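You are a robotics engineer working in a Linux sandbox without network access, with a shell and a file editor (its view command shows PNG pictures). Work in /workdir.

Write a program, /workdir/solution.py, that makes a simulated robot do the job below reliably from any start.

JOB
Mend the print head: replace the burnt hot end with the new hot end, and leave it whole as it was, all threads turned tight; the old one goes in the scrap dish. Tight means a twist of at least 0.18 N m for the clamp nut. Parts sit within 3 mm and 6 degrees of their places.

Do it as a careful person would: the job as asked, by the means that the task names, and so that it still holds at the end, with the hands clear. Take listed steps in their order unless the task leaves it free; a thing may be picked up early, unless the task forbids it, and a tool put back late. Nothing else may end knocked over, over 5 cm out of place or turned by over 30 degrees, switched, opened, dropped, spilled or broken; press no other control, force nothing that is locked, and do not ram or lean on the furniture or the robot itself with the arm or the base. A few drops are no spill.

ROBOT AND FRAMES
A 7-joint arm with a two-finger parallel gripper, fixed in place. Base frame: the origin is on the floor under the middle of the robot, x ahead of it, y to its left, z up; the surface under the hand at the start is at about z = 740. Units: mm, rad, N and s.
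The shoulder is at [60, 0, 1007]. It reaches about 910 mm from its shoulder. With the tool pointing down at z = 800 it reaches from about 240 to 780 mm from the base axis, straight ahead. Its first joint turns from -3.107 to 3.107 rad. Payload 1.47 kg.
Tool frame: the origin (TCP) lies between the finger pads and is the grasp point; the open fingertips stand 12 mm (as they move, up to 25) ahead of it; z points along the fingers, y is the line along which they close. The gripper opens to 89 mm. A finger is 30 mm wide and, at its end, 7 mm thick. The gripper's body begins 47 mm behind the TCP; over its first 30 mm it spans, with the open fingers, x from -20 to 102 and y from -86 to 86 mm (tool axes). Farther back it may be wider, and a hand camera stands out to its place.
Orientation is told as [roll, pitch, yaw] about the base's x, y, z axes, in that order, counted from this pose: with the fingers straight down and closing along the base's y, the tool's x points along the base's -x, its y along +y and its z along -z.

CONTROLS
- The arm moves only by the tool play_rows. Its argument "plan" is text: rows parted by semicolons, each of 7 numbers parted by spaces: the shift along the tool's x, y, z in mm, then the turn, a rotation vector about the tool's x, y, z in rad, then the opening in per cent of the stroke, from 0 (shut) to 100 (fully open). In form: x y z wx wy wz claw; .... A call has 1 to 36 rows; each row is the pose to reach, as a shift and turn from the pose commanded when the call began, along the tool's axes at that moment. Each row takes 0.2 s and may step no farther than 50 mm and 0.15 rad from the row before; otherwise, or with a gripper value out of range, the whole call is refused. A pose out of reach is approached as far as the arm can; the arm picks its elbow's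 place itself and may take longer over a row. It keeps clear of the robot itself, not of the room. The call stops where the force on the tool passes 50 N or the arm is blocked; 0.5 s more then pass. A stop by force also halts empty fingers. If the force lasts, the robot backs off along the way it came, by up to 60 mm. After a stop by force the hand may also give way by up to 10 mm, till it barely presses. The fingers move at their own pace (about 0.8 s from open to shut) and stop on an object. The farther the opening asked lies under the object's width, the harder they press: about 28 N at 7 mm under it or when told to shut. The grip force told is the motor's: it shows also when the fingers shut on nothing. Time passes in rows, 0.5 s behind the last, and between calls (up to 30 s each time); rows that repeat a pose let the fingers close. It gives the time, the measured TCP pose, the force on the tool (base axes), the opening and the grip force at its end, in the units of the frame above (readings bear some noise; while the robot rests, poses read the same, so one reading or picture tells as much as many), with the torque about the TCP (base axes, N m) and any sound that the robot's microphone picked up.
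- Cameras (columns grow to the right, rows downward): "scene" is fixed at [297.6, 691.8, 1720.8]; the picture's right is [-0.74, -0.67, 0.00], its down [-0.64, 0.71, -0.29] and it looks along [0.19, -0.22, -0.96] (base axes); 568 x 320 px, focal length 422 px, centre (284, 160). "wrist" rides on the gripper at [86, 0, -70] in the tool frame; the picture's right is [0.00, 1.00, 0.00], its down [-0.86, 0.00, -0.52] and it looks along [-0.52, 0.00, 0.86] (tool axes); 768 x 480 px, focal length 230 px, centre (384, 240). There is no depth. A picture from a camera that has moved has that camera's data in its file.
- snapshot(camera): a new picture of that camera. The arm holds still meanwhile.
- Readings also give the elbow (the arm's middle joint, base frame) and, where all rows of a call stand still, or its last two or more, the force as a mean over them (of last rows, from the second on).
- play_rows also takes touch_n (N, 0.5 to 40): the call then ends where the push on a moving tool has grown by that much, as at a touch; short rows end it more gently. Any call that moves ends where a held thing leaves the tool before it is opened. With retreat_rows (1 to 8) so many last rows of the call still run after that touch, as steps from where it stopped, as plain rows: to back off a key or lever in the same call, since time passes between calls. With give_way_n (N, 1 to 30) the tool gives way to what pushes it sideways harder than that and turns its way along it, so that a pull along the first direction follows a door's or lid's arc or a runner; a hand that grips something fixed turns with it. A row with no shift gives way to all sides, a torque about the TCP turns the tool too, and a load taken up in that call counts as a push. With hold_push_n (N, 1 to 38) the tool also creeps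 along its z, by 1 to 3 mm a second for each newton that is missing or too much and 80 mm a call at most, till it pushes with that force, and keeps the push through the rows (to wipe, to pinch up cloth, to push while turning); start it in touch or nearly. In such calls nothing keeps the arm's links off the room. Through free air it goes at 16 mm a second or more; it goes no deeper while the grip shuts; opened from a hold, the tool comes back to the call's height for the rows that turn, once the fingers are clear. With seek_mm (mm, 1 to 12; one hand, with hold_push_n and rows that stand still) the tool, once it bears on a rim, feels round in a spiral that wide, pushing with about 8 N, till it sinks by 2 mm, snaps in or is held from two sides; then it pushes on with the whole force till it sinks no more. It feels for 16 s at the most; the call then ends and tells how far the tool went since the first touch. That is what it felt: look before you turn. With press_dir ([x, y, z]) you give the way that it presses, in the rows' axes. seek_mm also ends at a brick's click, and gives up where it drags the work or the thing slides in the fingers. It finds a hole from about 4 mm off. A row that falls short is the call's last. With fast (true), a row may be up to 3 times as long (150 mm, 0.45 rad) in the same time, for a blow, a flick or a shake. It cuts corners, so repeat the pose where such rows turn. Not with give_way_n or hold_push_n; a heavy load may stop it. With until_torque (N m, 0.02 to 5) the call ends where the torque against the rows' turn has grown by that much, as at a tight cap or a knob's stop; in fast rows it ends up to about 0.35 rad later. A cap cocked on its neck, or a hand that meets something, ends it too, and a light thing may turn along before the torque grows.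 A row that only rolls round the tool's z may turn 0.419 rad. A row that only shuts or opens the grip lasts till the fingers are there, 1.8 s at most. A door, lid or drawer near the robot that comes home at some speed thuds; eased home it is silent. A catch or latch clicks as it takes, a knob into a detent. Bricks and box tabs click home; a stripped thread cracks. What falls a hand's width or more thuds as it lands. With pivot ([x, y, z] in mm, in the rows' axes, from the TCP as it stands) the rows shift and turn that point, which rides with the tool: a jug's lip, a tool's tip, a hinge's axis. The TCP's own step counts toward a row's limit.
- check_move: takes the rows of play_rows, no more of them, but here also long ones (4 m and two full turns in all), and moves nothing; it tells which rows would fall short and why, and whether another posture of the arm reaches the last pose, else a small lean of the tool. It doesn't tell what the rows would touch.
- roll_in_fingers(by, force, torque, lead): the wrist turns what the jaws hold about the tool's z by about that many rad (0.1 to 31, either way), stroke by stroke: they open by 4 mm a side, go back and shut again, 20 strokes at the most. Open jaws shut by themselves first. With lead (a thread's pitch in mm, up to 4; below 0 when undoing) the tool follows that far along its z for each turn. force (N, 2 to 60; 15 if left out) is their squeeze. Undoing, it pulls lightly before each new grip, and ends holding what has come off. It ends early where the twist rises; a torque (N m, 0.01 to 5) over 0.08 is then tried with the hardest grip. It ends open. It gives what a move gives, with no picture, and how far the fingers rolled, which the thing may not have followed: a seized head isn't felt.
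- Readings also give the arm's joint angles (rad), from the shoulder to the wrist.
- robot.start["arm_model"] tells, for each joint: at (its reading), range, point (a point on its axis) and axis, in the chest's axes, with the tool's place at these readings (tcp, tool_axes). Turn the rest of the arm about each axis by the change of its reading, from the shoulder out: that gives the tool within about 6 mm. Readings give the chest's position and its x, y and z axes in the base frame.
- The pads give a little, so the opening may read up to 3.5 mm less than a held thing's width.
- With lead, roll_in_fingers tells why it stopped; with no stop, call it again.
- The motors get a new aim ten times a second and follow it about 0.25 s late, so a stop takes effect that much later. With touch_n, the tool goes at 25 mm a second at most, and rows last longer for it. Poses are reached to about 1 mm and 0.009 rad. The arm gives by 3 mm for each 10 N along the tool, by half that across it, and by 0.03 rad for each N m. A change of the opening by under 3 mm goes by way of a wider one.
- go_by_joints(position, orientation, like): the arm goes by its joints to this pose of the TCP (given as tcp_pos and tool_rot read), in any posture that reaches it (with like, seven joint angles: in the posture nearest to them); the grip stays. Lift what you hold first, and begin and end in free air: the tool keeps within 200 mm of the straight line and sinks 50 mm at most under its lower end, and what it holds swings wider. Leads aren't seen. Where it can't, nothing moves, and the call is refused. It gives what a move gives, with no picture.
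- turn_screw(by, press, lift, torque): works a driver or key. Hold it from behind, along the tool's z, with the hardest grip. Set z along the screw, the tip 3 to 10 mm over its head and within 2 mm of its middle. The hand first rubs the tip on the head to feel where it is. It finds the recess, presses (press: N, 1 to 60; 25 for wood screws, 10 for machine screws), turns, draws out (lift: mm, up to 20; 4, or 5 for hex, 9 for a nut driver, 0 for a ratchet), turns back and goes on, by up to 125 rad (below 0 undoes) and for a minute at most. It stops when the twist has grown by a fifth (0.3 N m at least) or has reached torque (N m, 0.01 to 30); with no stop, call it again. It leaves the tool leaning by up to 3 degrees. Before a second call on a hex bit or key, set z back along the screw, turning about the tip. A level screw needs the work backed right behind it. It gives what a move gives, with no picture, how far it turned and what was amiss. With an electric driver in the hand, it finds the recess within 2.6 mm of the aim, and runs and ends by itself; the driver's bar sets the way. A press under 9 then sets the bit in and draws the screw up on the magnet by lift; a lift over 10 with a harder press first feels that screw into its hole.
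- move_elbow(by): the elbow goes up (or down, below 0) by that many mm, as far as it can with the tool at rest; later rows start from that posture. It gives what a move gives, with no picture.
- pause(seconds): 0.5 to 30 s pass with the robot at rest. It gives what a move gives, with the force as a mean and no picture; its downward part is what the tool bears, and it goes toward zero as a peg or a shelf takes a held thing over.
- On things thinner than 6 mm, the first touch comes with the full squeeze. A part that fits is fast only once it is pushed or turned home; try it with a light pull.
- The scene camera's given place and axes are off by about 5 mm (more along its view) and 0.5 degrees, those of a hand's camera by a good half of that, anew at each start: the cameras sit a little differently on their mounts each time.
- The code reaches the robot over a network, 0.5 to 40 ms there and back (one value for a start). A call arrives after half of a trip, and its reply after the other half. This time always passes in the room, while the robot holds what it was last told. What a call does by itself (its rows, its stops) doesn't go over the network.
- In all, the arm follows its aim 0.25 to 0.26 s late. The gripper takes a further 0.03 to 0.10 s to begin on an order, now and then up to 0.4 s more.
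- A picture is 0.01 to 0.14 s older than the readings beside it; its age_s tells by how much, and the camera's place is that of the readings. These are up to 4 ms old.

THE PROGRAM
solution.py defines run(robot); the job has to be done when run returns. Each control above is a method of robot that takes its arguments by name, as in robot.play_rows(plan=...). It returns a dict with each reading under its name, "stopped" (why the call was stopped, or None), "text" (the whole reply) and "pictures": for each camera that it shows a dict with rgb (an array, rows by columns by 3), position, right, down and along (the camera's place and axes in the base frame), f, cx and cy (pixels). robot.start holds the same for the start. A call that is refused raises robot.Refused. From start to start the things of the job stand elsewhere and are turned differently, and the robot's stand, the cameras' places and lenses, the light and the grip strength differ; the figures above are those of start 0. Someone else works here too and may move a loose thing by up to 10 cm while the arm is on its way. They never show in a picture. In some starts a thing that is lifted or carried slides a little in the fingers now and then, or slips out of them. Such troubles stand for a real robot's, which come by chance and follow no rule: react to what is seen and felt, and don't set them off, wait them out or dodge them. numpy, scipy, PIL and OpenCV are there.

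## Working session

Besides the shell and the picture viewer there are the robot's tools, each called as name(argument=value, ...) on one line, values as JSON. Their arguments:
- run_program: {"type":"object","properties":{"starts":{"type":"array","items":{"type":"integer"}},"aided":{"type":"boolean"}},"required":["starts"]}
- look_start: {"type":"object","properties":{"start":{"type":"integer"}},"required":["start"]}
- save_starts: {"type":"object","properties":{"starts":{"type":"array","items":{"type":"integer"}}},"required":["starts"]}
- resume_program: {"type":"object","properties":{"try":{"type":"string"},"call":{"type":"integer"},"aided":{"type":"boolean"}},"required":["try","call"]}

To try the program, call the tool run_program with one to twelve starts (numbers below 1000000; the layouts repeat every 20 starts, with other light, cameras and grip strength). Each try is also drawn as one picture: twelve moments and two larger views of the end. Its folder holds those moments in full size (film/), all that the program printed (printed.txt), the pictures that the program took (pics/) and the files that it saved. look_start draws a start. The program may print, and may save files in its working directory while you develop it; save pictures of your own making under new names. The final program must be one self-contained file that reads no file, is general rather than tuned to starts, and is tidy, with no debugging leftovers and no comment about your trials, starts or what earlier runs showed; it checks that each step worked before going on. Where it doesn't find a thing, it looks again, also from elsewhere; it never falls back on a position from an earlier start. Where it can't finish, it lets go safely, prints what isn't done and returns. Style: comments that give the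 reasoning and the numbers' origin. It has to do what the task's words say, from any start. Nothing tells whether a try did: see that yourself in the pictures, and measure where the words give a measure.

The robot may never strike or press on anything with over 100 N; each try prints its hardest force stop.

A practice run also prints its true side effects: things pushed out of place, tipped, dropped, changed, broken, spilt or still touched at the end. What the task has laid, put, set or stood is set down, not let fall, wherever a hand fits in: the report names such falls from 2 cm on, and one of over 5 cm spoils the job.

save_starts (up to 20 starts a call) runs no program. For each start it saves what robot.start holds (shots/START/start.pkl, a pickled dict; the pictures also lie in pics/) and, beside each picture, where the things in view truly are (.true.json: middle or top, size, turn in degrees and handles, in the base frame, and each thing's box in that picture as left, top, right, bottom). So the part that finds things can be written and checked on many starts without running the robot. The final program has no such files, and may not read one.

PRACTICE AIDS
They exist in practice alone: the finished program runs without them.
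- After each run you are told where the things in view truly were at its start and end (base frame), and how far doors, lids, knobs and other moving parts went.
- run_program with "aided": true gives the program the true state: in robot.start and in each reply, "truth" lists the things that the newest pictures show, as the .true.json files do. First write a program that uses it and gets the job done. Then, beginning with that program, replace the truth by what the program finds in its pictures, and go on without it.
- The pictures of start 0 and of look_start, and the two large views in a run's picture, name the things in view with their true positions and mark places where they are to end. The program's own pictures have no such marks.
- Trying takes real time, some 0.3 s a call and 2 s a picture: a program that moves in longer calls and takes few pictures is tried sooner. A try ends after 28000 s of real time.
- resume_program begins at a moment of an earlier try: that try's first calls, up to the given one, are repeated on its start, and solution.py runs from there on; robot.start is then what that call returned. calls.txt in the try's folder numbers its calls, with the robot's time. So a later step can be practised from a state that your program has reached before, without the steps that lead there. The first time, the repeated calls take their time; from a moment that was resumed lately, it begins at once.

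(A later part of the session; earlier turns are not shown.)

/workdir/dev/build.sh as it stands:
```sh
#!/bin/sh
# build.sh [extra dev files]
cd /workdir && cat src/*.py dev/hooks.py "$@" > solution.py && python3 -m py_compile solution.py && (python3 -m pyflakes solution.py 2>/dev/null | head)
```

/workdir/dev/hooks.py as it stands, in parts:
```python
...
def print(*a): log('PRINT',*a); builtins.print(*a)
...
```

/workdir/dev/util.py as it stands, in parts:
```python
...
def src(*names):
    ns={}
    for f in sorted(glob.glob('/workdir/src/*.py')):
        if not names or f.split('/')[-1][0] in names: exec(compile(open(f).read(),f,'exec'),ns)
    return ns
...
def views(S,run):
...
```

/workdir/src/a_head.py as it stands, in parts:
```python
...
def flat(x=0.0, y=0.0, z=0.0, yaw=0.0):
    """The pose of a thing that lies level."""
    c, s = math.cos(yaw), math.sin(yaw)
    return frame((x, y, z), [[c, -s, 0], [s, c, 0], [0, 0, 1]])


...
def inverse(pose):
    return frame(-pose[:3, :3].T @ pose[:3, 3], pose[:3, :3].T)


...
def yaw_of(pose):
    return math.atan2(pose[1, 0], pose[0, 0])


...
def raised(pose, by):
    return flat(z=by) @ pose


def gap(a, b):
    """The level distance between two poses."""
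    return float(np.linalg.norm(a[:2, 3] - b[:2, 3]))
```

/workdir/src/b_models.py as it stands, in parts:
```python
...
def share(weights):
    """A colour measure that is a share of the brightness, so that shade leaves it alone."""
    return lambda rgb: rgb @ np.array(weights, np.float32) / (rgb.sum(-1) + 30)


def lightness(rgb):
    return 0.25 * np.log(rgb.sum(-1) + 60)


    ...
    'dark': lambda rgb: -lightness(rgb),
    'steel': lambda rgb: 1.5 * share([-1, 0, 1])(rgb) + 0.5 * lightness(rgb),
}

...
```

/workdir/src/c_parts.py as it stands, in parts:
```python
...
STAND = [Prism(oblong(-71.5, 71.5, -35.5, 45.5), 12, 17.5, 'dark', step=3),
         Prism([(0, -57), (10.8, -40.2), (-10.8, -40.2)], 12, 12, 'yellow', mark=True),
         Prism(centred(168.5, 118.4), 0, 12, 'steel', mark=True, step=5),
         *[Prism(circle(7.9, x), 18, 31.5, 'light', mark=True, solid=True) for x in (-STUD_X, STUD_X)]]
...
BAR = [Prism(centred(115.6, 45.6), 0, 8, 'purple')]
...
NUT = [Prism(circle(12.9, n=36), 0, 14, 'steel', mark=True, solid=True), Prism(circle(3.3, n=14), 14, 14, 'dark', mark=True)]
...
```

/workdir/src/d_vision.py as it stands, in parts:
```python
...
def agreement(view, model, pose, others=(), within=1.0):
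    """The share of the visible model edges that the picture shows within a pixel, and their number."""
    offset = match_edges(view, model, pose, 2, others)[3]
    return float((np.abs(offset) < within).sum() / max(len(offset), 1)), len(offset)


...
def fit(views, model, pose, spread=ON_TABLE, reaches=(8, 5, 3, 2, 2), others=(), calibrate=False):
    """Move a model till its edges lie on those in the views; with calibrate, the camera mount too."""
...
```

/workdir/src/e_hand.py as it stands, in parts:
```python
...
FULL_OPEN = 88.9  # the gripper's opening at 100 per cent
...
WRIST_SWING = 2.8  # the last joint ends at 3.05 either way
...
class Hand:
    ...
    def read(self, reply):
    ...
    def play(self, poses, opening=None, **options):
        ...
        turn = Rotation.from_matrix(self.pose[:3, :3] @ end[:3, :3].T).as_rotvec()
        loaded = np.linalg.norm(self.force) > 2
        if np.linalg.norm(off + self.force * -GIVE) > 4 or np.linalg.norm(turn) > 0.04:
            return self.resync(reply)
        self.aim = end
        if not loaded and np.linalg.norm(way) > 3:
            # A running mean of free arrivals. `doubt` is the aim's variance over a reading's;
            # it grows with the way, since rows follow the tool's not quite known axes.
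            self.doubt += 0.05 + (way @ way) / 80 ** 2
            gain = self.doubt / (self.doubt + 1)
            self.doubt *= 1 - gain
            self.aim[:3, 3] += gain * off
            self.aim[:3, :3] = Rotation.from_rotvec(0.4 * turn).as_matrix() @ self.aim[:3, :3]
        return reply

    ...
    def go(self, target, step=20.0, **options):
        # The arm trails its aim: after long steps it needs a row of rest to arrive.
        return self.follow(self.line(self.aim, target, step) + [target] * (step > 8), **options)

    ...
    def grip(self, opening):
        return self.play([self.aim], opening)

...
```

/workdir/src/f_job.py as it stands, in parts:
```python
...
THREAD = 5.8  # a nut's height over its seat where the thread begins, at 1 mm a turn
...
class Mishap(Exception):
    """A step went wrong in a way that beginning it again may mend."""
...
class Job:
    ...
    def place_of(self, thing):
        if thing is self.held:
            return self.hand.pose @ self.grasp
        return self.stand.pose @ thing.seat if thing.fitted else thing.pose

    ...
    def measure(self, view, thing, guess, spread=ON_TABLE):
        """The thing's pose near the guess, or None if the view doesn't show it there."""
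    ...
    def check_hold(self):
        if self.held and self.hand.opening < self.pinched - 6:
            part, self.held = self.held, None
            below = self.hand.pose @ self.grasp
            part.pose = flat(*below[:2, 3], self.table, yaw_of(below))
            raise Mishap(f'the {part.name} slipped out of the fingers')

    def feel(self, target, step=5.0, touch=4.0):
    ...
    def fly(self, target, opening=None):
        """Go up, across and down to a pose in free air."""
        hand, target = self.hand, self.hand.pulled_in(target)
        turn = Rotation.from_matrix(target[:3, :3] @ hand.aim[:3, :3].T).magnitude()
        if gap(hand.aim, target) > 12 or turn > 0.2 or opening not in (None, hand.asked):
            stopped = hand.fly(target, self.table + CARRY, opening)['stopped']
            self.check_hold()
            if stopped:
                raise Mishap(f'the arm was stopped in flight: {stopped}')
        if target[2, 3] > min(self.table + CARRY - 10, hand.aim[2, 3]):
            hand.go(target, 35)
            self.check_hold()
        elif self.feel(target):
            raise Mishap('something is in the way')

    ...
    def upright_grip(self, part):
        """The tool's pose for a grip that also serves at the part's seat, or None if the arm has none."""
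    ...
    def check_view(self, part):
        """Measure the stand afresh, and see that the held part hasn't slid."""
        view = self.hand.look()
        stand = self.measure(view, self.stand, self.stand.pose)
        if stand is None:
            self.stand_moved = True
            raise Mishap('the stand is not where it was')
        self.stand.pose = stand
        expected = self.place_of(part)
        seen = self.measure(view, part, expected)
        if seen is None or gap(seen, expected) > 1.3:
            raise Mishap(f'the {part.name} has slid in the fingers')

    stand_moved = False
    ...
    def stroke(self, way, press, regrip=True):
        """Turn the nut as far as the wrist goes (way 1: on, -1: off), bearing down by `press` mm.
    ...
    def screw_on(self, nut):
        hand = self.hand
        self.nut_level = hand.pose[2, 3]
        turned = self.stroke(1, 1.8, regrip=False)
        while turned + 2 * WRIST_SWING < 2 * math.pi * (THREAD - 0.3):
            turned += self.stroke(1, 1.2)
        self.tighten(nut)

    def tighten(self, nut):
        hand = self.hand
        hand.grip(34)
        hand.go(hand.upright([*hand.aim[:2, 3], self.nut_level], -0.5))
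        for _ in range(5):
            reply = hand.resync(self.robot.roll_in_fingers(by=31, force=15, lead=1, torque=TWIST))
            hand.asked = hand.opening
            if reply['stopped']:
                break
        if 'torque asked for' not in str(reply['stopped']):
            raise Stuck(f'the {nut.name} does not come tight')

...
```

```bash
cd /workdir && python3 - <<'E'
s=open('src/b_models.py').read()
s=s.replace("""    'steel': lambda rgb: 1.5 * share([-1, 0, 1])(rgb) + 0.5 * lightness(rgb),
""","""    'steel': lambda rgb: (1.5 * share([-1, 0, 1])(rgb) + 0.5 * lightness(rgb)
                          - 3 * np.maximum(share([0, -1, 1])(rgb) - 0.02, 0)),
""")
open('src/b_models.py','w').write(s)
s=open('src/e_hand.py').read()
s=s.replace("(way @ way) / 80 ** 2","(way @ way) / 180 ** 2")
open('src/e_hand.py','w').write(s)
s=open('src/f_job.py').read()
s=s.replace('''            part.pose = flat(*below[:2, 3], self.table, yaw_of(below))
''','''            part.pose = flat(*below[:2, 3], self.table, yaw_of(below))
            self.hand.grip(min(FULL_OPEN, self.pinched + 14))
''')
s=s.replace('''            hand.go(target, 35)
            self.check_hold()
''','''            if np.linalg.norm(target[:3, 3] - hand.aim[:3, 3]) > 4:
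                hand.go(target, 35)
                self.check_hold()
''')
s=s.replace('''        expected = self.place_of(part)
        seen = self.measure(view, part, expected)
        if seen is None or gap(seen, expected) > 1.3:
            raise Mishap(f'the {part.name} has slid in the fingers')
''','''        # A part that only sank between the pads can still be fitted, once that is allowed for.
        expected = self.place_of(part)
        seen = self.measure(view, part, expected, (0.1, 0.5, 10, 0, 0, 0.01))
        if seen is None or gap(seen, expected) > 1.5:
            raise Mishap(f'the {part.name} has shifted in the fingers')
        if abs(seen[2, 3] - expected[2, 3]) > 1.5:
            self.grasp = inverse(self.hand.pose) @ raised(expected, seen[2, 3] - expected[2, 3])
''')
s=s.replace('''        self.nut_level = hand.pose[2, 3]
        turned = self.stroke(1, 1.8, regrip=False)
        while turned + 2 * WRIST_SWING < 2 * math.pi * (THREAD - 0.3):
            turned += self.stroke(1, 1.2)
''','''        hand.grip(34)
        hand.go(self.upright_grip(nut), 5)
        self.nut_level = hand.aim[2, 3]
        turned = 0
        while turned + 2 * WRIST_SWING < 2 * math.pi * (THREAD - 0.3):
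            turned += self.stroke(1, 1.4)
''')
open('src/f_job.py','w').write(s)
E
cat > dev/t9.py <<'E'
from util import *
S=src(); globals().update(S)
for k in range(2,14):
    V=views(S,f'014_start{k}'); v=list(V.values())[-1]; P=v.rec['places']
    o=[(BAR,P['clamp bar']),(STAND,P['stand'])]
    p=fit([v],NUT,P['first nut'],others=o)
    print(k,agreement(v,NUT,p,o),(inverse(P['first nut'])@p)[:2,3].round(2),agreement(v,STAND,P['stand'],[(BAR,P['clamp bar'])]))
E
cd dev; python3 t9.py; cd ..; dev/build.sh dev/y2.py
```

```text
2 (1.0, 50) [-0.43  0.14] (0.8417721518987342, 158)
3 (0.92, 50) [-0.35  0.27] (0.8727272727272727, 220)
4 (0.92, 50) [-0.26  0.02] (0.9292929292929293, 198)
5 (0.9, 50) [-0.15  0.29] (0.9395348837209302, 215)
6 (0.98, 50) [-0.16 -0.19] (0.8866995073891626, 203)
7 (0.94, 50) [-0.55  0.04] (0.8490566037735849, 159)
8 (0.92, 50) [ 0.05 -0.19] (0.9297520661157025, 242)
9 (0.88, 50) [-0.33 -0.25] (0.8894009216589862, 217)
10 (1.0, 50) [-0.28  0.06] (0.8538011695906432, 171)
11 (0.84, 50) [-0.18  0.38] (0.9193548387096774, 186)
12 (0.92, 50) [-0.24  0.07] (0.9259259259259259, 189)
13 (0.92, 50) [-0.1   0.15] (0.9389312977099237, 262)
```

run_program(starts=[3,5,13], aided=true)

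```text
start 3: the program ran to its end; ended at 620 s after 274 calls; force stops 0; side effects: none; picture: runs/015_start3/film.png
truly, at the start (base frame, mm): print head stand middle [636.0, 58.0, 765.0], turned -98.0 degrees; new hot end middle [464.0, -37.0, 747.0], turned -103.0 degrees; cooling fan middle [636.0, 58.0, 785.0], turned -98.0 degrees; fan cowl middle [636.0, 58.0, 779.0], turned -98.0 degrees; burnt hot end middle [626.0, 59.0, 765.0], turned -98.0 degrees; dish top [570.0, -187.0, 744.0], turned -102.0 degrees; scrap dish middle [570.0, -187.0, 754.0], turned -102.0 degrees
truly, at the end (base frame, mm): print head stand middle [635.0, 58.0, 765.0], turned -97.0 degrees; new hot end middle [626.0, 59.0, 765.0], turned -97.0 degrees; clamp bar middle [635.0, 58.0, 780.0], turned -97.0 degrees; cooling fan middle [635.0, 58.0, 785.0], turned -97.0 degrees; fan cowl middle [635.0, 58.0, 779.0], turned -97.0 degrees; burnt hot end middle [569.0, -186.0, 751.0], turned -12.0 degrees; dish top [570.0, -187.0, 744.0], turned -102.0 degrees; print head leaflet middle [873.0, -35.0, 873.0], turned -91.0 degrees; scrap dish middle [570.0, -187.0, 754.0], turned -102.0 degrees; thumb nut middle [650.0, 360.0, 747.0], turned -90.0 degrees; long spacer middle [595.0, 360.0, 751.0], turned -90.0 degrees; short spacer middle [545.0, 360.0, 745.0], turned -90.0 degrees; pillar middle [645.0, 410.0, 757.0], turned -90.0 degrees; pillar middle [595.0, 410.0, 757.0], turned -90.0 degrees; thumb nut middle [700.0, 405.0, 747.0], turned -90.0 degrees
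The new hot end is in, the head is whole and tight, and the burnt one is in the scrap dish.

start 5: the program ran to its end; ended at 603 s after 260 calls; force stops 0; side effects: none; picture: runs/015_start5/film.png
truly, at the start (base frame, mm): print head stand middle [720.0, 237.0, 765.0], turned -86.0 degrees; new hot end middle [625.0, 385.0, 747.0], turned -169.0 degrees; cooling fan middle [720.0, 237.0, 785.0], turned -86.0 degrees; fan cowl middle [720.0, 237.0, 779.0], turned -86.0 degrees; burnt hot end middle [710.0, 237.0, 765.0], turned -86.0 degrees; dish top [641.0, 9.0, 744.0], turned -74.0 degrees; scrap dish middle [641.0, 9.0, 754.0], turned -74.0 degrees
truly, at the end (base frame, mm): print head stand middle [719.0, 237.0, 765.0], turned -86.0 degrees; new hot end middle [709.0, 237.0, 765.0], turned -86.0 degrees; clamp bar middle [719.0, 238.0, 780.0], turned -86.0 degrees; cooling fan middle [720.0, 237.0, 785.0], turned -86.0 degrees; fan cowl middle [719.0, 237.0, 779.0], turned -86.0 degrees; burnt hot end middle [640.0, 10.0, 751.0], turned 16.0 degrees; dish top [641.0, 9.0, 744.0], turned -74.0 degrees; print head leaflet middle [917.0, 147.0, 873.0], turned -92.0 degrees; scrap dish middle [641.0, 9.0, 754.0], turned -74.0 degrees; thumb nut middle [700.0, 560.0, 747.0], turned -90.0 degrees; long spacer middle [645.0, 560.0, 751.0], turned -90.0 degrees; short spacer middle [595.0, 560.0, 745.0], turned -90.0 degrees; short spacer middle [545.0, 560.0, 745.0], turned -90.0 degrees; pillar middle [695.0, 610.0, 757.0], turned -90.0 degrees; thumb nut middle [750.0, 605.0, 747.0], turned -90.0 degrees; pillar middle [645.0, 610.0, 757.0], turned -90.0 degrees
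The new hot end is in, the head is whole and tight, and the burnt one is in the scrap dish.

start 13: the program ran to its end; ended at 649 s after 283 calls; force stops 0; side effects: none; picture: runs/015_start13/film.png
truly, at the start (base frame, mm): print head stand middle [619.0, 239.0, 765.0], turned -99.0 degrees; new hot end middle [596.0, 408.0, 747.0], turned 73.0 degrees; cooling fan middle [619.0, 239.0, 785.0], turned -99.0 degrees; fan cowl middle [619.0, 239.0, 779.0], turned -99.0 degrees; burnt hot end middle [610.0, 241.0, 765.0], turned -99.0 degrees; dish top [792.0, 119.0, 744.0], turned -76.0 degrees
truly, at the end (base frame, mm): print head stand middle [619.0, 239.0, 765.0], turned -99.0 degrees; new hot end middle [610.0, 241.0, 765.0], turned -99.0 degrees; clamp bar middle [618.0, 239.0, 780.0], turned -99.0 degrees; cooling fan middle [619.0, 239.0, 785.0], turned -99.0 degrees; fan cowl middle [619.0, 239.0, 779.0], turned -98.0 degrees; burnt hot end middle [792.0, 121.0, 751.0], turned 14.0 degrees; dish top [792.0, 119.0, 744.0], turned -76.0 degrees; scrap dish middle [792.0, 119.0, 754.0], turned -76.0 degrees; short spacer middle [595.0, 510.0, 745.0], turned -90.0 degrees; short spacer middle [645.0, 510.0, 745.0], turned -90.0 degrees; long spacer middle [695.0, 510.0, 751.0], turned -90.0 degrees; thumb nut middle [750.0, 510.0, 747.0], turned -90.0 degrees; pillar middle [595.0, 560.0, 757.0], turned -90.0 degrees; pillar middle [645.0, 560.0, 757.0], turned -90.0 degrees; pillar middle [695.0, 560.0, 757.0], turned -90.0 degrees; print head leaflet middle [968.0, 123.0, 873.0], turned -89.0 degrees
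The new hot end is in, the head is whole and tight, and the burnt one is in the scrap dish.
```

```bash
cd /workdir && ls && ls runs | tail -20 && wc -l src/*.py dev/*.py && cat src/a_head.py src/b_models.py src/c_parts.py
```

```text
__pycache__
dev
pics
runs
shots
solution.py
src
start0
tl.py
012_start1
013_start0
013_start10
013_start17
013_start6
014_start10
014_start11
014_start12
014_start13
014_start2
014_start3
014_start4
014_start5
014_start6
014_start7
014_start8
014_start9
015_start13
015_start3
015_start5
   67 src/a_head.py
   93 src/b_models.py
   15 src/c_parts.py
  222 src/d_vision.py
  159 src/e_hand.py
  643 src/f_job.py
   18 dev/e1.py
   25 dev/e2.py
   11 dev/e3.py
   22 dev/e4.py
   17 dev/e5.py
   38 dev/e6.py
   12 dev/e7.py
    8 dev/geo.py
   81 dev/hooks.py
   55 dev/lib.py
    1 dev/m1.py
   17 dev/mont.py
   48 dev/t1.py
   20 dev/t2.py
   20 dev/t3.py
    9 dev/t4.py
   26 dev/t5.py
   20 dev/t6.py
   14 dev/t7.py
   10 dev/t8.py
    7 dev/t9.py
   61 dev/util.py
   30 dev/x0.py
   44 dev/x1.py
   10 dev/y1.py
   26 dev/y2.py
 1849 total
"""Swap the hot end of a print head.

The leaflet's order of assembly is hot end, clamp bar, two nuts, fan, cowl. The
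program takes these off in reverse, lays them on free table, puts the burnt hot
end into the scrap dish and builds the head up again round the new one.

Every part is measured in the hand camera by fitting the edges of a small solid
model. Lengths are mm, angles rad, poses 4 x 4 matrices in the base frame.
"""
import math

import cv2
import numpy as np
from scipy import ndimage
from scipy.spatial.transform import Rotation

# ------------------------------------------------------------------ geometry

UP = np.array([0.0, 0.0, 1.0])
TOOL_DOWN = np.diag([-1.0, 1.0, -1.0])  # the tool's axes at roll = pitch = yaw = 0


def wrap(angle, period=2 * math.pi):
    return (angle + period / 2) % period - period / 2


def frame(position=(0, 0, 0), rotation=np.eye(3)):
    pose = np.eye(4)
    pose[:3, :3], pose[:3, 3] = rotation, position
    return pose


def flat(x=0.0, y=0.0, z=0.0, yaw=0.0):
    """The pose of a thing that lies level."""
    c, s = math.cos(yaw), math.sin(yaw)
    return frame((x, y, z), [[c, -s, 0], [s, c, 0], [0, 0, 1]])


def nudge(delta):
    """A shift and a rotation vector as a pose."""
    return frame(delta[:3], Rotation.from_rotvec(delta[3:]).as_matrix())


def inverse(pose):
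    return frame(-pose[:3, :3].T @ pose[:3, 3], pose[:3, :3].T)


def apply(pose, points):
    return np.asarray(points, float) @ pose[:3, :3].T + pose[:3, 3]


def yaw_of(pose):
    return math.atan2(pose[1, 0], pose[0, 0])


def tilt_of(pose):
    return math.acos(min(1.0, abs(pose[2, 2])))


def raised(pose, by):
    return flat(z=by) @ pose


def gap(a, b):
    """The level distance between two poses."""
    return float(np.linalg.norm(a[:2, 3] - b[:2, 3]))


# -------------------------------------------------------------------- models

def share(weights):
    """A colour measure that is a share of the brightness, so that shade leaves it alone."""
    return lambda rgb: rgb @ np.array(weights, np.float32) / (rgb.sum(-1) + 30)


def lightness(rgb):
    return 0.25 * np.log(rgb.sum(-1) + 60)


# Each tone is higher on its paint than on the beige table and the grey metal.
TONES = {
    'teal': share([-1, 0.5, 0.5]),
    'purple': share([0, -1, 1]),
    'red': share([1, -1, 0]),
    'blue': share([-1, 0, 1]),
    'yellow': share([0.5, 0.5, -1]),
    'light': lightness,
    'dark': lambda rgb: -lightness(rgb),
    'steel': lambda rgb: (1.5 * share([-1, 0, 1])(rgb) + 0.5 * lightness(rgb)
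                          - 3 * np.maximum(share([0, -1, 1])(rgb) - 0.02, 0)),
}


class Prism:
    """A convex outline (anticlockwise) drawn up from z0 to z1, with points along its edges.

    A solid prism hides what is behind it and shows its silhouette. A mark (a
    hole's mouth, a label, a polished top face) shows only its rim at z1.
    """

    def __init__(self, outline, z0, z1, tone, mark=False, solid=None, step=2.0):
        self.outline, self.top, self.tone, self.mark = np.array(outline, float), z1, tone, mark
        self.solid = not mark if solid is None else solid
        a = np.c_[np.array(outline, float), np.zeros(len(outline))]
        side = np.roll(a, -1, 0) - a
        length = np.linalg.norm(side, axis=1)
        along = side / length[:, None]
        out = np.cross(along, UP)
        self.normals = np.vstack([out, UP, -UP])
        self.offsets = np.r_[(out * a).sum(1), z1, -z0]
        self.corners = np.vstack([a + z0 * UP, a + z1 * UP])

        def spread(span):
            # Long edges keep 1 mm from their ends, where corners are rounded.
            n = max(1, round(span / step))
            inset = 1.0 if span > 6 else 0.0
            return inset + (np.arange(n) + 0.5) / n * (span - 2 * inset)

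        rows = []  # point, direction, and the normals of the two faces that meet there
        for i in range(len(a)):
            for s in spread(length[i]):
                rows.append((a[i] + s * along[i] + z1 * UP, along[i], UP, out[i]))
                if not mark:
                    rows.append((a[i] + s * along[i] + z0 * UP, along[i], -UP, out[i]))
            if not mark:
                rows += [(a[i] + (z0 + s) * UP, UP, out[i - 1], out[i]) for s in spread(z1 - z0)]
        self.points, self.along, self.face_a, self.face_b = np.array(rows).transpose(1, 0, 2)

    def edges(self, eye):
        """Points, directions and outward directions of the edges seen from eye."""
        to_eye = eye - self.points
        front_a, front_b = (to_eye * self.face_a).sum(1) > 0, (to_eye * self.face_b).sum(1) > 0
        if self.mark:
            return self.points[front_a], self.along[front_a], self.face_b[front_a]
        rim = front_a != front_b
        return self.points[rim], self.along[rim], (self.face_a + self.face_b)[rim]

    def hides(self, points, eye, skin=0.4):
        """Which points have this prism, less a skin, between them and the eye."""
        depth = points @ self.normals.T - self.offsets + skin
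        rate = (eye - points) @ self.normals.T
        cross = -depth / np.where(np.abs(rate) < 1e-9, 1e-9, rate)
        enter = np.where(rate < 0, cross, 0).max(1)
        leave = np.where(rate >= 0, cross, 1).min(1)
        return np.maximum(enter, 0) < np.minimum(leave, 1)


def oblong(x0, x1, y0, y1):
    return [(x0, y0), (x1, y0), (x1, y1), (x0, y1)]


def centred(length, width):
    return oblong(-length / 2, length / 2, -width / 2, width / 2)


def circle(radius, x=0.0, y=0.0, n=20):
    r = radius / math.cos(math.pi / n)  # the sides' middles lie on the circle
    return [(x + r * math.cos(2 * math.pi * k / n), y + r * math.sin(2 * math.pi * k / n))
            for k in range(n)]


STUD_X = 44.0
STAND = [Prism(oblong(-71.5, 71.5, -35.5, 45.5), 12, 17.5, 'dark', step=3),
         Prism([(0, -57), (10.8, -40.2), (-10.8, -40.2)], 12, 12, 'yellow', mark=True),
         Prism(centred(168.5, 118.4), 0, 12, 'steel', mark=True, step=5),
         *[Prism(circle(7.9, x), 18, 31.5, 'light', mark=True, solid=True) for x in (-STUD_X, STUD_X)]]
COWL = [Prism(centred(126.5, 55.2), 0, 41.9, 'teal', step=3)]
BAR = [Prism(centred(115.6, 45.6), 0, 8, 'purple')]
FAN = [Prism(centred(39.8, 39.8), 0, 10, 'dark'), Prism(circle(8.1), 10, 10, 'light', mark=True)]
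NUT = [Prism(circle(12.9, n=36), 0, 14, 'steel', mark=True, solid=True), Prism(circle(3.3, n=14), 14, 14, 'dark', mark=True)]
HOT_END = [Prism(centred(29.2, 33.6), 0, 14, 'red'),
           *[Prism(circle(2.3, x, n=10), 14, 14, 'dark', mark=True) for x in (-8, 8)],
           Prism(oblong(-10.4, 10.4, -42.3, -27.5), 2, 12.5, 'blue')]
DISH = [Prism(centred(122, 82), 0, 28, 'red', step=4)]
HEAD = [Prism(centred(126.5, 55.2), 18, 59.9, 'teal', step=3), *STAND[:3]]
```

```bash
cd /workdir && cat src/d_vision.py
```

```text
# -------------------------------------------------------------------- vision

def finger_reach(opening):
    """How far the fingertips stand ahead of the TCP: they swing on 55 mm links, 12 mm open, 25 at most."""
    return math.sqrt(54.8 ** 2 - (opening / 2 - 9.5) ** 2) - 29.7


def finger_blocks(opening):
    """Both fingers and their links in the tool frame, a little oversize, as things that hide."""
    tip, inner = finger_reach(opening), opening / 2 - 1.2
    blocks = []
    for outer, z0, z1 in ((10, tip - 40, tip + 1.5), (16, tip - 70, tip - 20), (34, tip - 90, tip - 42)):
        for y0, y1 in ((inner, inner + outer), (-inner - outer, -inner)):
            blocks.append(Prism(oblong(-18, 18, y0, y1), z0, z1, None, step=100))
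    return blocks


class View:
    """A picture and its camera. `mount` corrects the told camera pose, in the camera's own axes."""

    def __init__(self, picture, mount=np.eye(4), tool=None, opening=None):
        self.rgb = np.asarray(picture['rgb'], np.float32)
        self.told = frame(picture['position'], Rotation.from_matrix(
            np.array([picture['right'], picture['down'], picture['along']]).T).as_matrix())
        self.pose = self.told @ mount
        self.f = picture['f']
        self.centre = np.array([picture['cx'], picture['cy']]) - 0.5  # as array indices
        self.tool = tool
        self.fingers = [] if tool is None else [(finger_blocks(opening), tool)]
        # The gripper's body fills the lowest eighth of the hand camera's picture.
        self.last_row = len(self.rgb) - 3 if tool is None else 0.87 * len(self.rgb)

    def project(self, points, pose=None):
        p = apply(inverse(self.pose if pose is None else pose), points)
        return self.centre + self.f * p[..., :2] / np.maximum(p[..., 2:], 1.0)

    def on_level(self, pixels, z):
        """Where the rays through these pixels meet the level z."""
        xy = (np.asarray(pixels, float) - self.centre) / self.f
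        rays = np.concatenate([xy, np.ones_like(xy[..., :1])], -1) @ self.pose[:3, :3].T
        return self.pose[:3, 3] + rays * (z - self.pose[2, 3]) / np.minimum(rays[..., 2:], -1e-3)

    def sees(self, points, others=()):
        """Which points are in the picture and hidden by neither the fingers nor the other things."""
        px = self.project(points)
        seen = ((px > 2).all(1) & (px[:, 0] < self.rgb.shape[1] - 3) & (px[:, 1] < self.last_row))
        for model, pose in [*self.fingers, *others]:
            back = inverse(pose)
            local, eye = apply(back, points), apply(back, self.pose[:3, 3])
            for prism in model:
                if prism.solid:
                    seen &= ~prism.hides(local, eye)
        return seen

    def colours(self, pixels):
        px = pixels.astype(np.float32)
        return cv2.remap(self.rgb, px[..., 0], px[..., 1], cv2.INTER_CUBIC,
                         borderMode=cv2.BORDER_REPLICATE).clip(0, 255)


def match_edges(view, model, pose, reach, others=()):
    """Search across each visible model edge, `reach` pixels either way, for a step of its tone.

    Returns the model points, the picture's outward normals there, where along
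    those the edges lie, and how far that is from the model (nan: none found).
    """
    eye = apply(inverse(pose), view.pose[:3, 3])
    steps = np.arange(-2 * reach - 4, 2 * reach + 5) * 0.5
    found = [(np.zeros((0, 3)), np.zeros((0, 2)), np.zeros(0), np.zeros(0))]
    for prism in model:
        if prism.tone is None:
            continue
        points, along, out = prism.edges(eye)
        seen = view.sees(apply(pose, points), [(model, pose), *others])
        if not seen.any():
            continue
        points, along, out = points[seen], along[seen], out[seen]
        px = view.project(apply(pose, points))
        tangent = view.project(apply(pose, points + 0.1 * along)) - px
        tangent /= np.linalg.norm(tangent, axis=1, keepdims=True) + 1e-9
        normal = tangent[:, ::-1] * [1, -1]
        normal *= np.sign(((view.project(apply(pose, points + 0.1 * out)) - px) * normal).sum(1))[:, None]
        line = px[:, None] + steps[:, None] * normal[:, None]
        rgb = sum(view.colours(line + side * tangent[:, None]) for side in (-0.7, 0, 0.7)) / 3
        # The tone picks the edge; the plain colour slope places it, as blur doesn't shift that.
        slope = np.linalg.norm(rgb[:, 2:] - rgb[:, :-2], axis=2)
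        before, peak, after = slope[:, 2:-4], slope[:, 3:-3], slope[:, 4:-2]
        tone = TONES[prism.tone](rgb)
        drop = tone[:, 1:-7] - tone[:, 7:-1]
        at = steps[4:-4]
        score = np.where((peak >= before) & (peak >= after) & (peak > 5) & (drop > 0.03),
                         np.minimum(drop, 0.25) * np.exp(-0.5 * (at / reach) ** 2), 0)
        rows, best = np.arange(len(px)), score.argmax(1)
        b, p, a = before[rows, best], peak[rows, best], after[rows, best]
        offset = at[best] + 0.25 * (a - b) / np.maximum(2 * p - a - b, 1e-6)
        offset[score[rows, best] <= 0] = np.nan
        found.append((points, normal, (px * normal).sum(1) + offset, offset))
    return [np.concatenate(column) for column in zip(*found)]


def agreement(view, model, pose, others=(), within=1.0):
    """The share of the visible model edges that the picture shows within a pixel, and their number."""
    offset = match_edges(view, model, pose, 2, others)[3]
    return float((np.abs(offset) < within).sum() / max(len(offset), 1)), len(offset)


ON_TABLE = (30, 30, 0, 0, 0, 1)  # spreads of x, y, z and the three turns; 0 holds a value fixed
# "Off by about 2.5 mm and 0.3 degrees", says the robot's description of the hand camera.
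MOUNT_SPREAD = (3, 3, 3, 0.006, 0.006, 0.006)


def fit(views, model, pose, spread=ON_TABLE, reaches=(8, 5, 3, 2, 2), others=(), calibrate=False):
    """Move a model till its edges lie on those in the views; with calibrate, the camera mount too."""
    spread = np.r_[spread, MOUNT_SPREAD if calibrate else np.zeros(6)].astype(float)
    free = np.flatnonzero(spread)
    probe = np.tile([0.01, 0.01, 0.01, 1e-4, 1e-4, 1e-4], 2)
    x = np.zeros(12)
    for reach in reaches:
        if calibrate:
            for view in views:
                view.pose = view.told @ nudge(x[6:])
        matches = []
        for view in views:
            points, normal, target, _ = match_edges(view, model, pose @ nudge(x[:6]), reach, others)
            ok = np.isfinite(target)
            matches.append((view, points[ok], normal[ok], target[ok]))

        def misses(x):
            body, mount = pose @ nudge(x[:6]), nudge(x[6:])
            return np.concatenate([
                (view.project(apply(body, points), view.told @ mount if calibrate else None)
                 * normal).sum(1) - target for view, points, normal, target in matches])

        miss = misses(x)
        if len(miss) < 6:
            break
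        slopes = np.stack([(misses(x + probe[i] * np.eye(12)[i]) - miss) / probe[i] for i in free], 1)
        step = np.zeros(len(free))
        for width in np.geomspace(reach, max(0.5, reach / 5), 6):
            # Cauchy weights drop stray edges; neighbours err alike, so each counts as one pixel of noise.
            weight = 1 / (1 + ((miss + slopes @ step) / width) ** 2) ** 2
            step = -np.linalg.solve(slopes.T @ (slopes * weight[:, None]) + np.diag(spread[free] ** -2),
                                    slopes.T @ (weight * miss) + x[free] / spread[free] ** 2)
        x[free] += step
    if calibrate:
        for view in views:
            view.pose = view.told @ nudge(x[6:])
    return pose @ nudge(x[:6])


def level_grid(centre, half, cell, z):
    """Points on the level z round a centre, as rows (y) by columns (x)."""
    ticks = np.arange(-half, half + cell / 2, cell)
    x, y = np.meshgrid(centre[0] + ticks, centre[1] + ticks)
    return np.stack([x, y, np.full_like(x, z)], -1)


def from_above(view, grid, others=()):
    """The picture's colours at a grid's points, and which of the points are seen."""
    coarse = grid[::3, ::3]
    seen = view.sees(coarse.reshape(-1, 3), others).reshape(coarse.shape[:2])
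    seen = seen.repeat(3, 0).repeat(3, 1)[:grid.shape[0], :grid.shape[1]]
    return view.colours(view.project(grid)), ndimage.binary_erosion(seen, iterations=2)


def candidates(view, model, z, centre, half, period, others=(), count=5):
    """Likely level poses of a model with its foot at z: where its patches stand out in their tones."""
    size = max(np.ptp(prism.outline, axis=0).max() for prism in model if prism.tone)
    cell = max(1.0, size / 60, half / 200)
    grid = level_grid(centre, half, cell, z + model[0].top)
    rgb, seen = from_above(view, grid, others)
    if not seen.any():
        return []
    tones = {}
    for name in {prism.tone for prism in model if prism.tone}:
        tone = TONES[name](rgb)
        tones[name] = np.where(seen, tone, np.median(tone[seen])).astype(np.float32)
    n = int((max(np.abs(prism.outline).max() for prism in model) * 1.3 + 10) / cell)
    yaws = np.arange(0, period, 0.2) if period else [0.0]
    scores = np.zeros((len(yaws), *seen.shape), np.float32)
    for score, yaw in zip(scores, yaws):
        for prism in model:
            if prism.tone is None or np.ptp(prism.outline, axis=0).max() < 4 * cell:
                continue
            inside = np.zeros((2 * n + 1, 2 * n + 1), np.uint8)
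            corners = prism.outline @ flat(yaw=yaw)[:2, :2].T / cell + n
            cv2.fillConvexPoly(inside, np.round(corners * 16).astype(np.int32), 1, shift=4)
            band = ndimage.binary_dilation(inside, iterations=max(2, round(size / 8 / cell))) & (inside == 0)
            kernel = (inside / inside.sum() - band / band.sum()).astype(np.float32)
            # The root makes all the patches count, so that one garish patch alone can't win.
            score += np.sqrt(np.maximum(cv2.filter2D(tones[prism.tone], -1, kernel), 0))
    best = np.where(seen, scores.max(0), 0)
    poses = []
    while len(poses) < count and best.max() > 0:
        row, column = np.unravel_index(best.argmax(), best.shape)
        poses.append(flat(*grid[row, column, :2], z, yaws[scores[:, row, column].argmax()]))
        best[np.linalg.norm(grid - grid[row, column], axis=-1) < size / 2] = 0
    return poses


def bare_table(view, grid, seeds):
    """Which grid points the view shows as bare table, and which it sees at all.

    Shade and glare change the table's colour gradually, while things and the
    table's own rim have sharp edges: so it is the smooth region round the seeds.
    """
    rgb = cv2.GaussianBlur(view.rgb, (0, 0), 1.2)
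    log = np.log(rgb + 40)
    slope = np.hypot(*np.gradient(log, axis=(0, 1))).max(-1)
    painted = np.max([TONES[name](rgb) - least for name, least in
                      (('teal', 0.03), ('purple', 0.03), ('red', 0.2), ('blue', 0.03))], 0) > 0
    rough = ndimage.binary_dilation((slope > 0.028) | painted | (rgb.max(-1) < 45))
    px = view.project(grid).astype(np.float32)
    seen = from_above(view, grid)[1]
    smooth = seen & (cv2.remap(rough.astype(np.float32), px[..., 0], px[..., 1], cv2.INTER_LINEAR) < 0.1)
    # Narrow necks are cut, lest the region leak through a weak stretch of an edge.
    labels, _ = ndimage.label(ndimage.binary_opening(smooth, iterations=4))
    votes = np.bincount(labels[seeds], minlength=2)
    votes[0] = 0
    return np.isin(labels, np.flatnonzero(votes > 0.3 * votes.max())), seen
```

```bash
cd /workdir && cat src/e_hand.py
```

```text
# --------------------------------------------------------------------- motion

FULL_OPEN = 88.9  # the gripper's opening at 100 per cent
GIVE = np.array([0.15, 0.15, 0.3])  # mm that the arm gives for each newton
WRIST_SWING = 2.8  # the last joint ends at 3.05 either way


def tool_pose(position, yaw):
    """The tool with its fingers straight down."""
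    return frame(position, flat(yaw=yaw)[:3, :3] @ TOOL_DOWN)


def yaw_and_lean(pose):
    """A tool's attitude as a yaw and, after that, a rotation vector about a level axis."""
    turn = Rotation.from_matrix(pose[:3, :3] @ TOOL_DOWN)
    yaw = wrap(2 * math.atan2(*turn.as_quat()[2:]))
    return yaw, (Rotation.from_euler('z', -yaw) * turn).as_rotvec()


class Hand:
    """Moves the tool to poses in the base frame.

    Rows count from the commanded pose, which is never told. It is kept here as
    `aim`, since each reading scatters round it by about half a millimetre.
    """

    def __init__(self, robot):
        self.robot = robot
        self.mount = np.eye(4)
        self.resync(robot.start)
        self.asked = self.opening
        arm = robot.start['arm_model']
        shoulder, elbow, wrist = np.array(arm['point'], float)[[1, 3, 5]]
        self.shoulder = robot.start['chest position'] + shoulder @ np.array(robot.start['chest axes'])
        self.arm_length = np.linalg.norm(elbow - shoulder) + np.linalg.norm(wrist - elbow)
        to_tcp = np.array(arm['tool_axes']) @ (arm['tcp'] - wrist)
        self.wrist_aside, self.wrist_behind = math.hypot(*to_tcp[:2]), to_tcp[2]

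    def azimuth(self, pose):
        return math.atan2(pose[1, 3] - self.shoulder[1], pose[0, 3] - self.shoulder[0])

    def wrist_angle(self, pose):
        """The last joint's angle at this tool pose, with the elbow up."""
        return wrap(self.azimuth(pose) - yaw_and_lean(pose)[0] - math.pi)

    def upright(self, position, wrist_angle):
        return tool_pose(position, self.azimuth(frame(position)) - math.pi - wrist_angle)

    def slack(self, pose):
        """How many mm short of full stretch the arm is at this tool pose."""
        x, y, z = (pose[:3, 3] - self.shoulder) @ pose[:3, :3]
        return self.arm_length - math.hypot(math.hypot(x, y) - self.wrist_aside, z - self.wrist_behind)

    def pulled_in(self, pose):
        """The pose, brought towards the robot as far as the arm needs."""
        azimuth = self.azimuth(pose)
        for _ in range(300):
            if self.slack(pose) > 6:
                break
            pose = flat(-2 * math.cos(azimuth), -2 * math.sin(azimuth)) @ pose
        return pose

    def read(self, reply):
        self.reply = reply
        self.pose = frame(reply['tcp_pos'],
                          Rotation.from_euler('xyz', reply['tool_rot']).as_matrix() @ TOOL_DOWN)
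        self.opening = reply['opening']
        self.force = np.array(reply.get('mean force', reply['contact_force']), float)
        self.wrist = reply['joint angles'][-1]
        return reply

    def resync(self, reply):
        """After a call that steers by itself: the aim is the reading plus what the arm gives under load."""
        self.read(reply)
        self.aim, self.doubt = self.pose.copy(), 1.0
        if np.linalg.norm(self.force) > 2:
            self.aim[:3, 3] -= self.force * GIVE
        return reply

    def play(self, poses, opening=None, **options):
        """One play_rows call through these poses, with one opening for all or one for each."""
        openings = np.broadcast_to(self.asked if opening is None else opening, len(poses))
        self.asked = float(openings[-1])
        rows, last = [], np.zeros(3)
        for pose, width in zip(poses, openings):
            step = inverse(self.aim) @ pose
            turn = Rotation.from_matrix(step[:3, :3]).as_rotvec()
            if np.linalg.norm(turn - last) > math.pi:  # count on past half a turn
                turn *= 1 - 2 * math.pi / np.linalg.norm(turn)
            last = turn
            rows.append([*step[:3, 3], *turn, min(100.0, 100 * width / FULL_OPEN)])
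        reply = self.robot.play_rows(
            plan='; '.join(' '.join(f'{v:.4f}' for v in row) for row in rows), **options)
        self.read(reply)
        if 'hold_push_n' in options:
            return self.resync(reply)
        end, way = poses[-1].copy(), poses[-1][:3, 3] - self.aim[:3, 3]
        if reply['stopped'] and 'touch_n' in options and way.any():
            # After a touch the aim lies on the rows' line, as far along as the tool got.
            end[:3, 3] += way * ((self.pose[:3, 3] - end[:3, 3]) @ way) / (way @ way)
        off = self.pose[:3, 3] - end[:3, 3]
        turn = Rotation.from_matrix(self.pose[:3, :3] @ end[:3, :3].T).as_rotvec()
        loaded = np.linalg.norm(self.force) > 2
        if np.linalg.norm(off + self.force * -GIVE) > 4 or np.linalg.norm(turn) > 0.04:
            return self.resync(reply)
        self.aim = end
        if not loaded and np.linalg.norm(way) > 3:
            # A running mean of free arrivals. `doubt` is the aim's variance over a reading's;
            # it grows with the way, since rows follow the tool's not quite known axes.
            self.doubt += 0.05 + (way @ way) / 180 ** 2
            gain = self.doubt / (self.doubt + 1)
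            self.doubt *= 1 - gain
            self.aim[:3, 3] += gain * off
            self.aim[:3, :3] = Rotation.from_rotvec(0.4 * turn).as_matrix() @ self.aim[:3, :3]
        return reply

    def line(self, start, end, step):
        """Poses from start to end, at most step mm and 0.14 rad apart, turning the way the wrist allows."""
        (yaw, lean), (end_yaw, end_lean) = yaw_and_lean(start), yaw_and_lean(end)
        turn = wrap(end_yaw - yaw)
        wrist = self.wrist + wrap(self.azimuth(end) - self.azimuth(self.aim)) - turn
        if abs(turn) > 0.1:
            turn += wrist - wrap(wrist)
        shift = end[:3, 3] - start[:3, 3]
        n = max(1, math.ceil(np.linalg.norm(shift) / step),
                math.ceil(math.hypot(turn, np.linalg.norm(end_lean - lean)) / 0.14))
        return [frame(start[:3, 3] + shift * s, flat(yaw=yaw + turn * s)[:3, :3]
                      @ Rotation.from_rotvec(lean + (end_lean - lean) * s).as_matrix() @ TOOL_DOWN)
                for s in np.arange(1, n + 1) / n]

    def follow(self, poses, opening=None, **options):
        """Play any number of poses, 20 to a call: that is less than half a turn."""
        openings = np.broadcast_to(self.asked if opening is None else opening, len(poses))
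        for first in range(0, len(poses), 20):
            reply = self.play(poses[first:first + 20], openings[first:first + 20], **options)
            if reply['stopped']:
                break
        return reply

    def go(self, target, step=20.0, **options):
        # The arm trails its aim: after long steps it needs a row of rest to arrive.
        return self.follow(self.line(self.aim, target, step) + [target] * (step > 8), **options)

    def fly(self, target, level, opening=None):
        """Rise to the level, then cross to above the target; the fingers move only on the way across."""
        level = max(level, self.aim[2, 3], target[2, 3])
        up, over = (self.pulled_in(raised(pose, level - pose[2, 3])) for pose in (self.aim, target))
        rise = self.line(self.aim, up, 25) if level > self.aim[2, 3] + 2 else []
        across = [self.pulled_in(pose) for pose in self.line(up, over, 40)] + [over] * 2
        return self.follow(rise + across, [self.asked] * len(rise)
                           + [self.asked if opening is None else opening] * len(across))

    def grip(self, opening):
        return self.play([self.aim], opening)

    def look(self):
        picture = self.robot.snapshot(camera='wrist')['pictures']['wrist']
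        return View(picture, self.mount, self.pose, self.opening)
```

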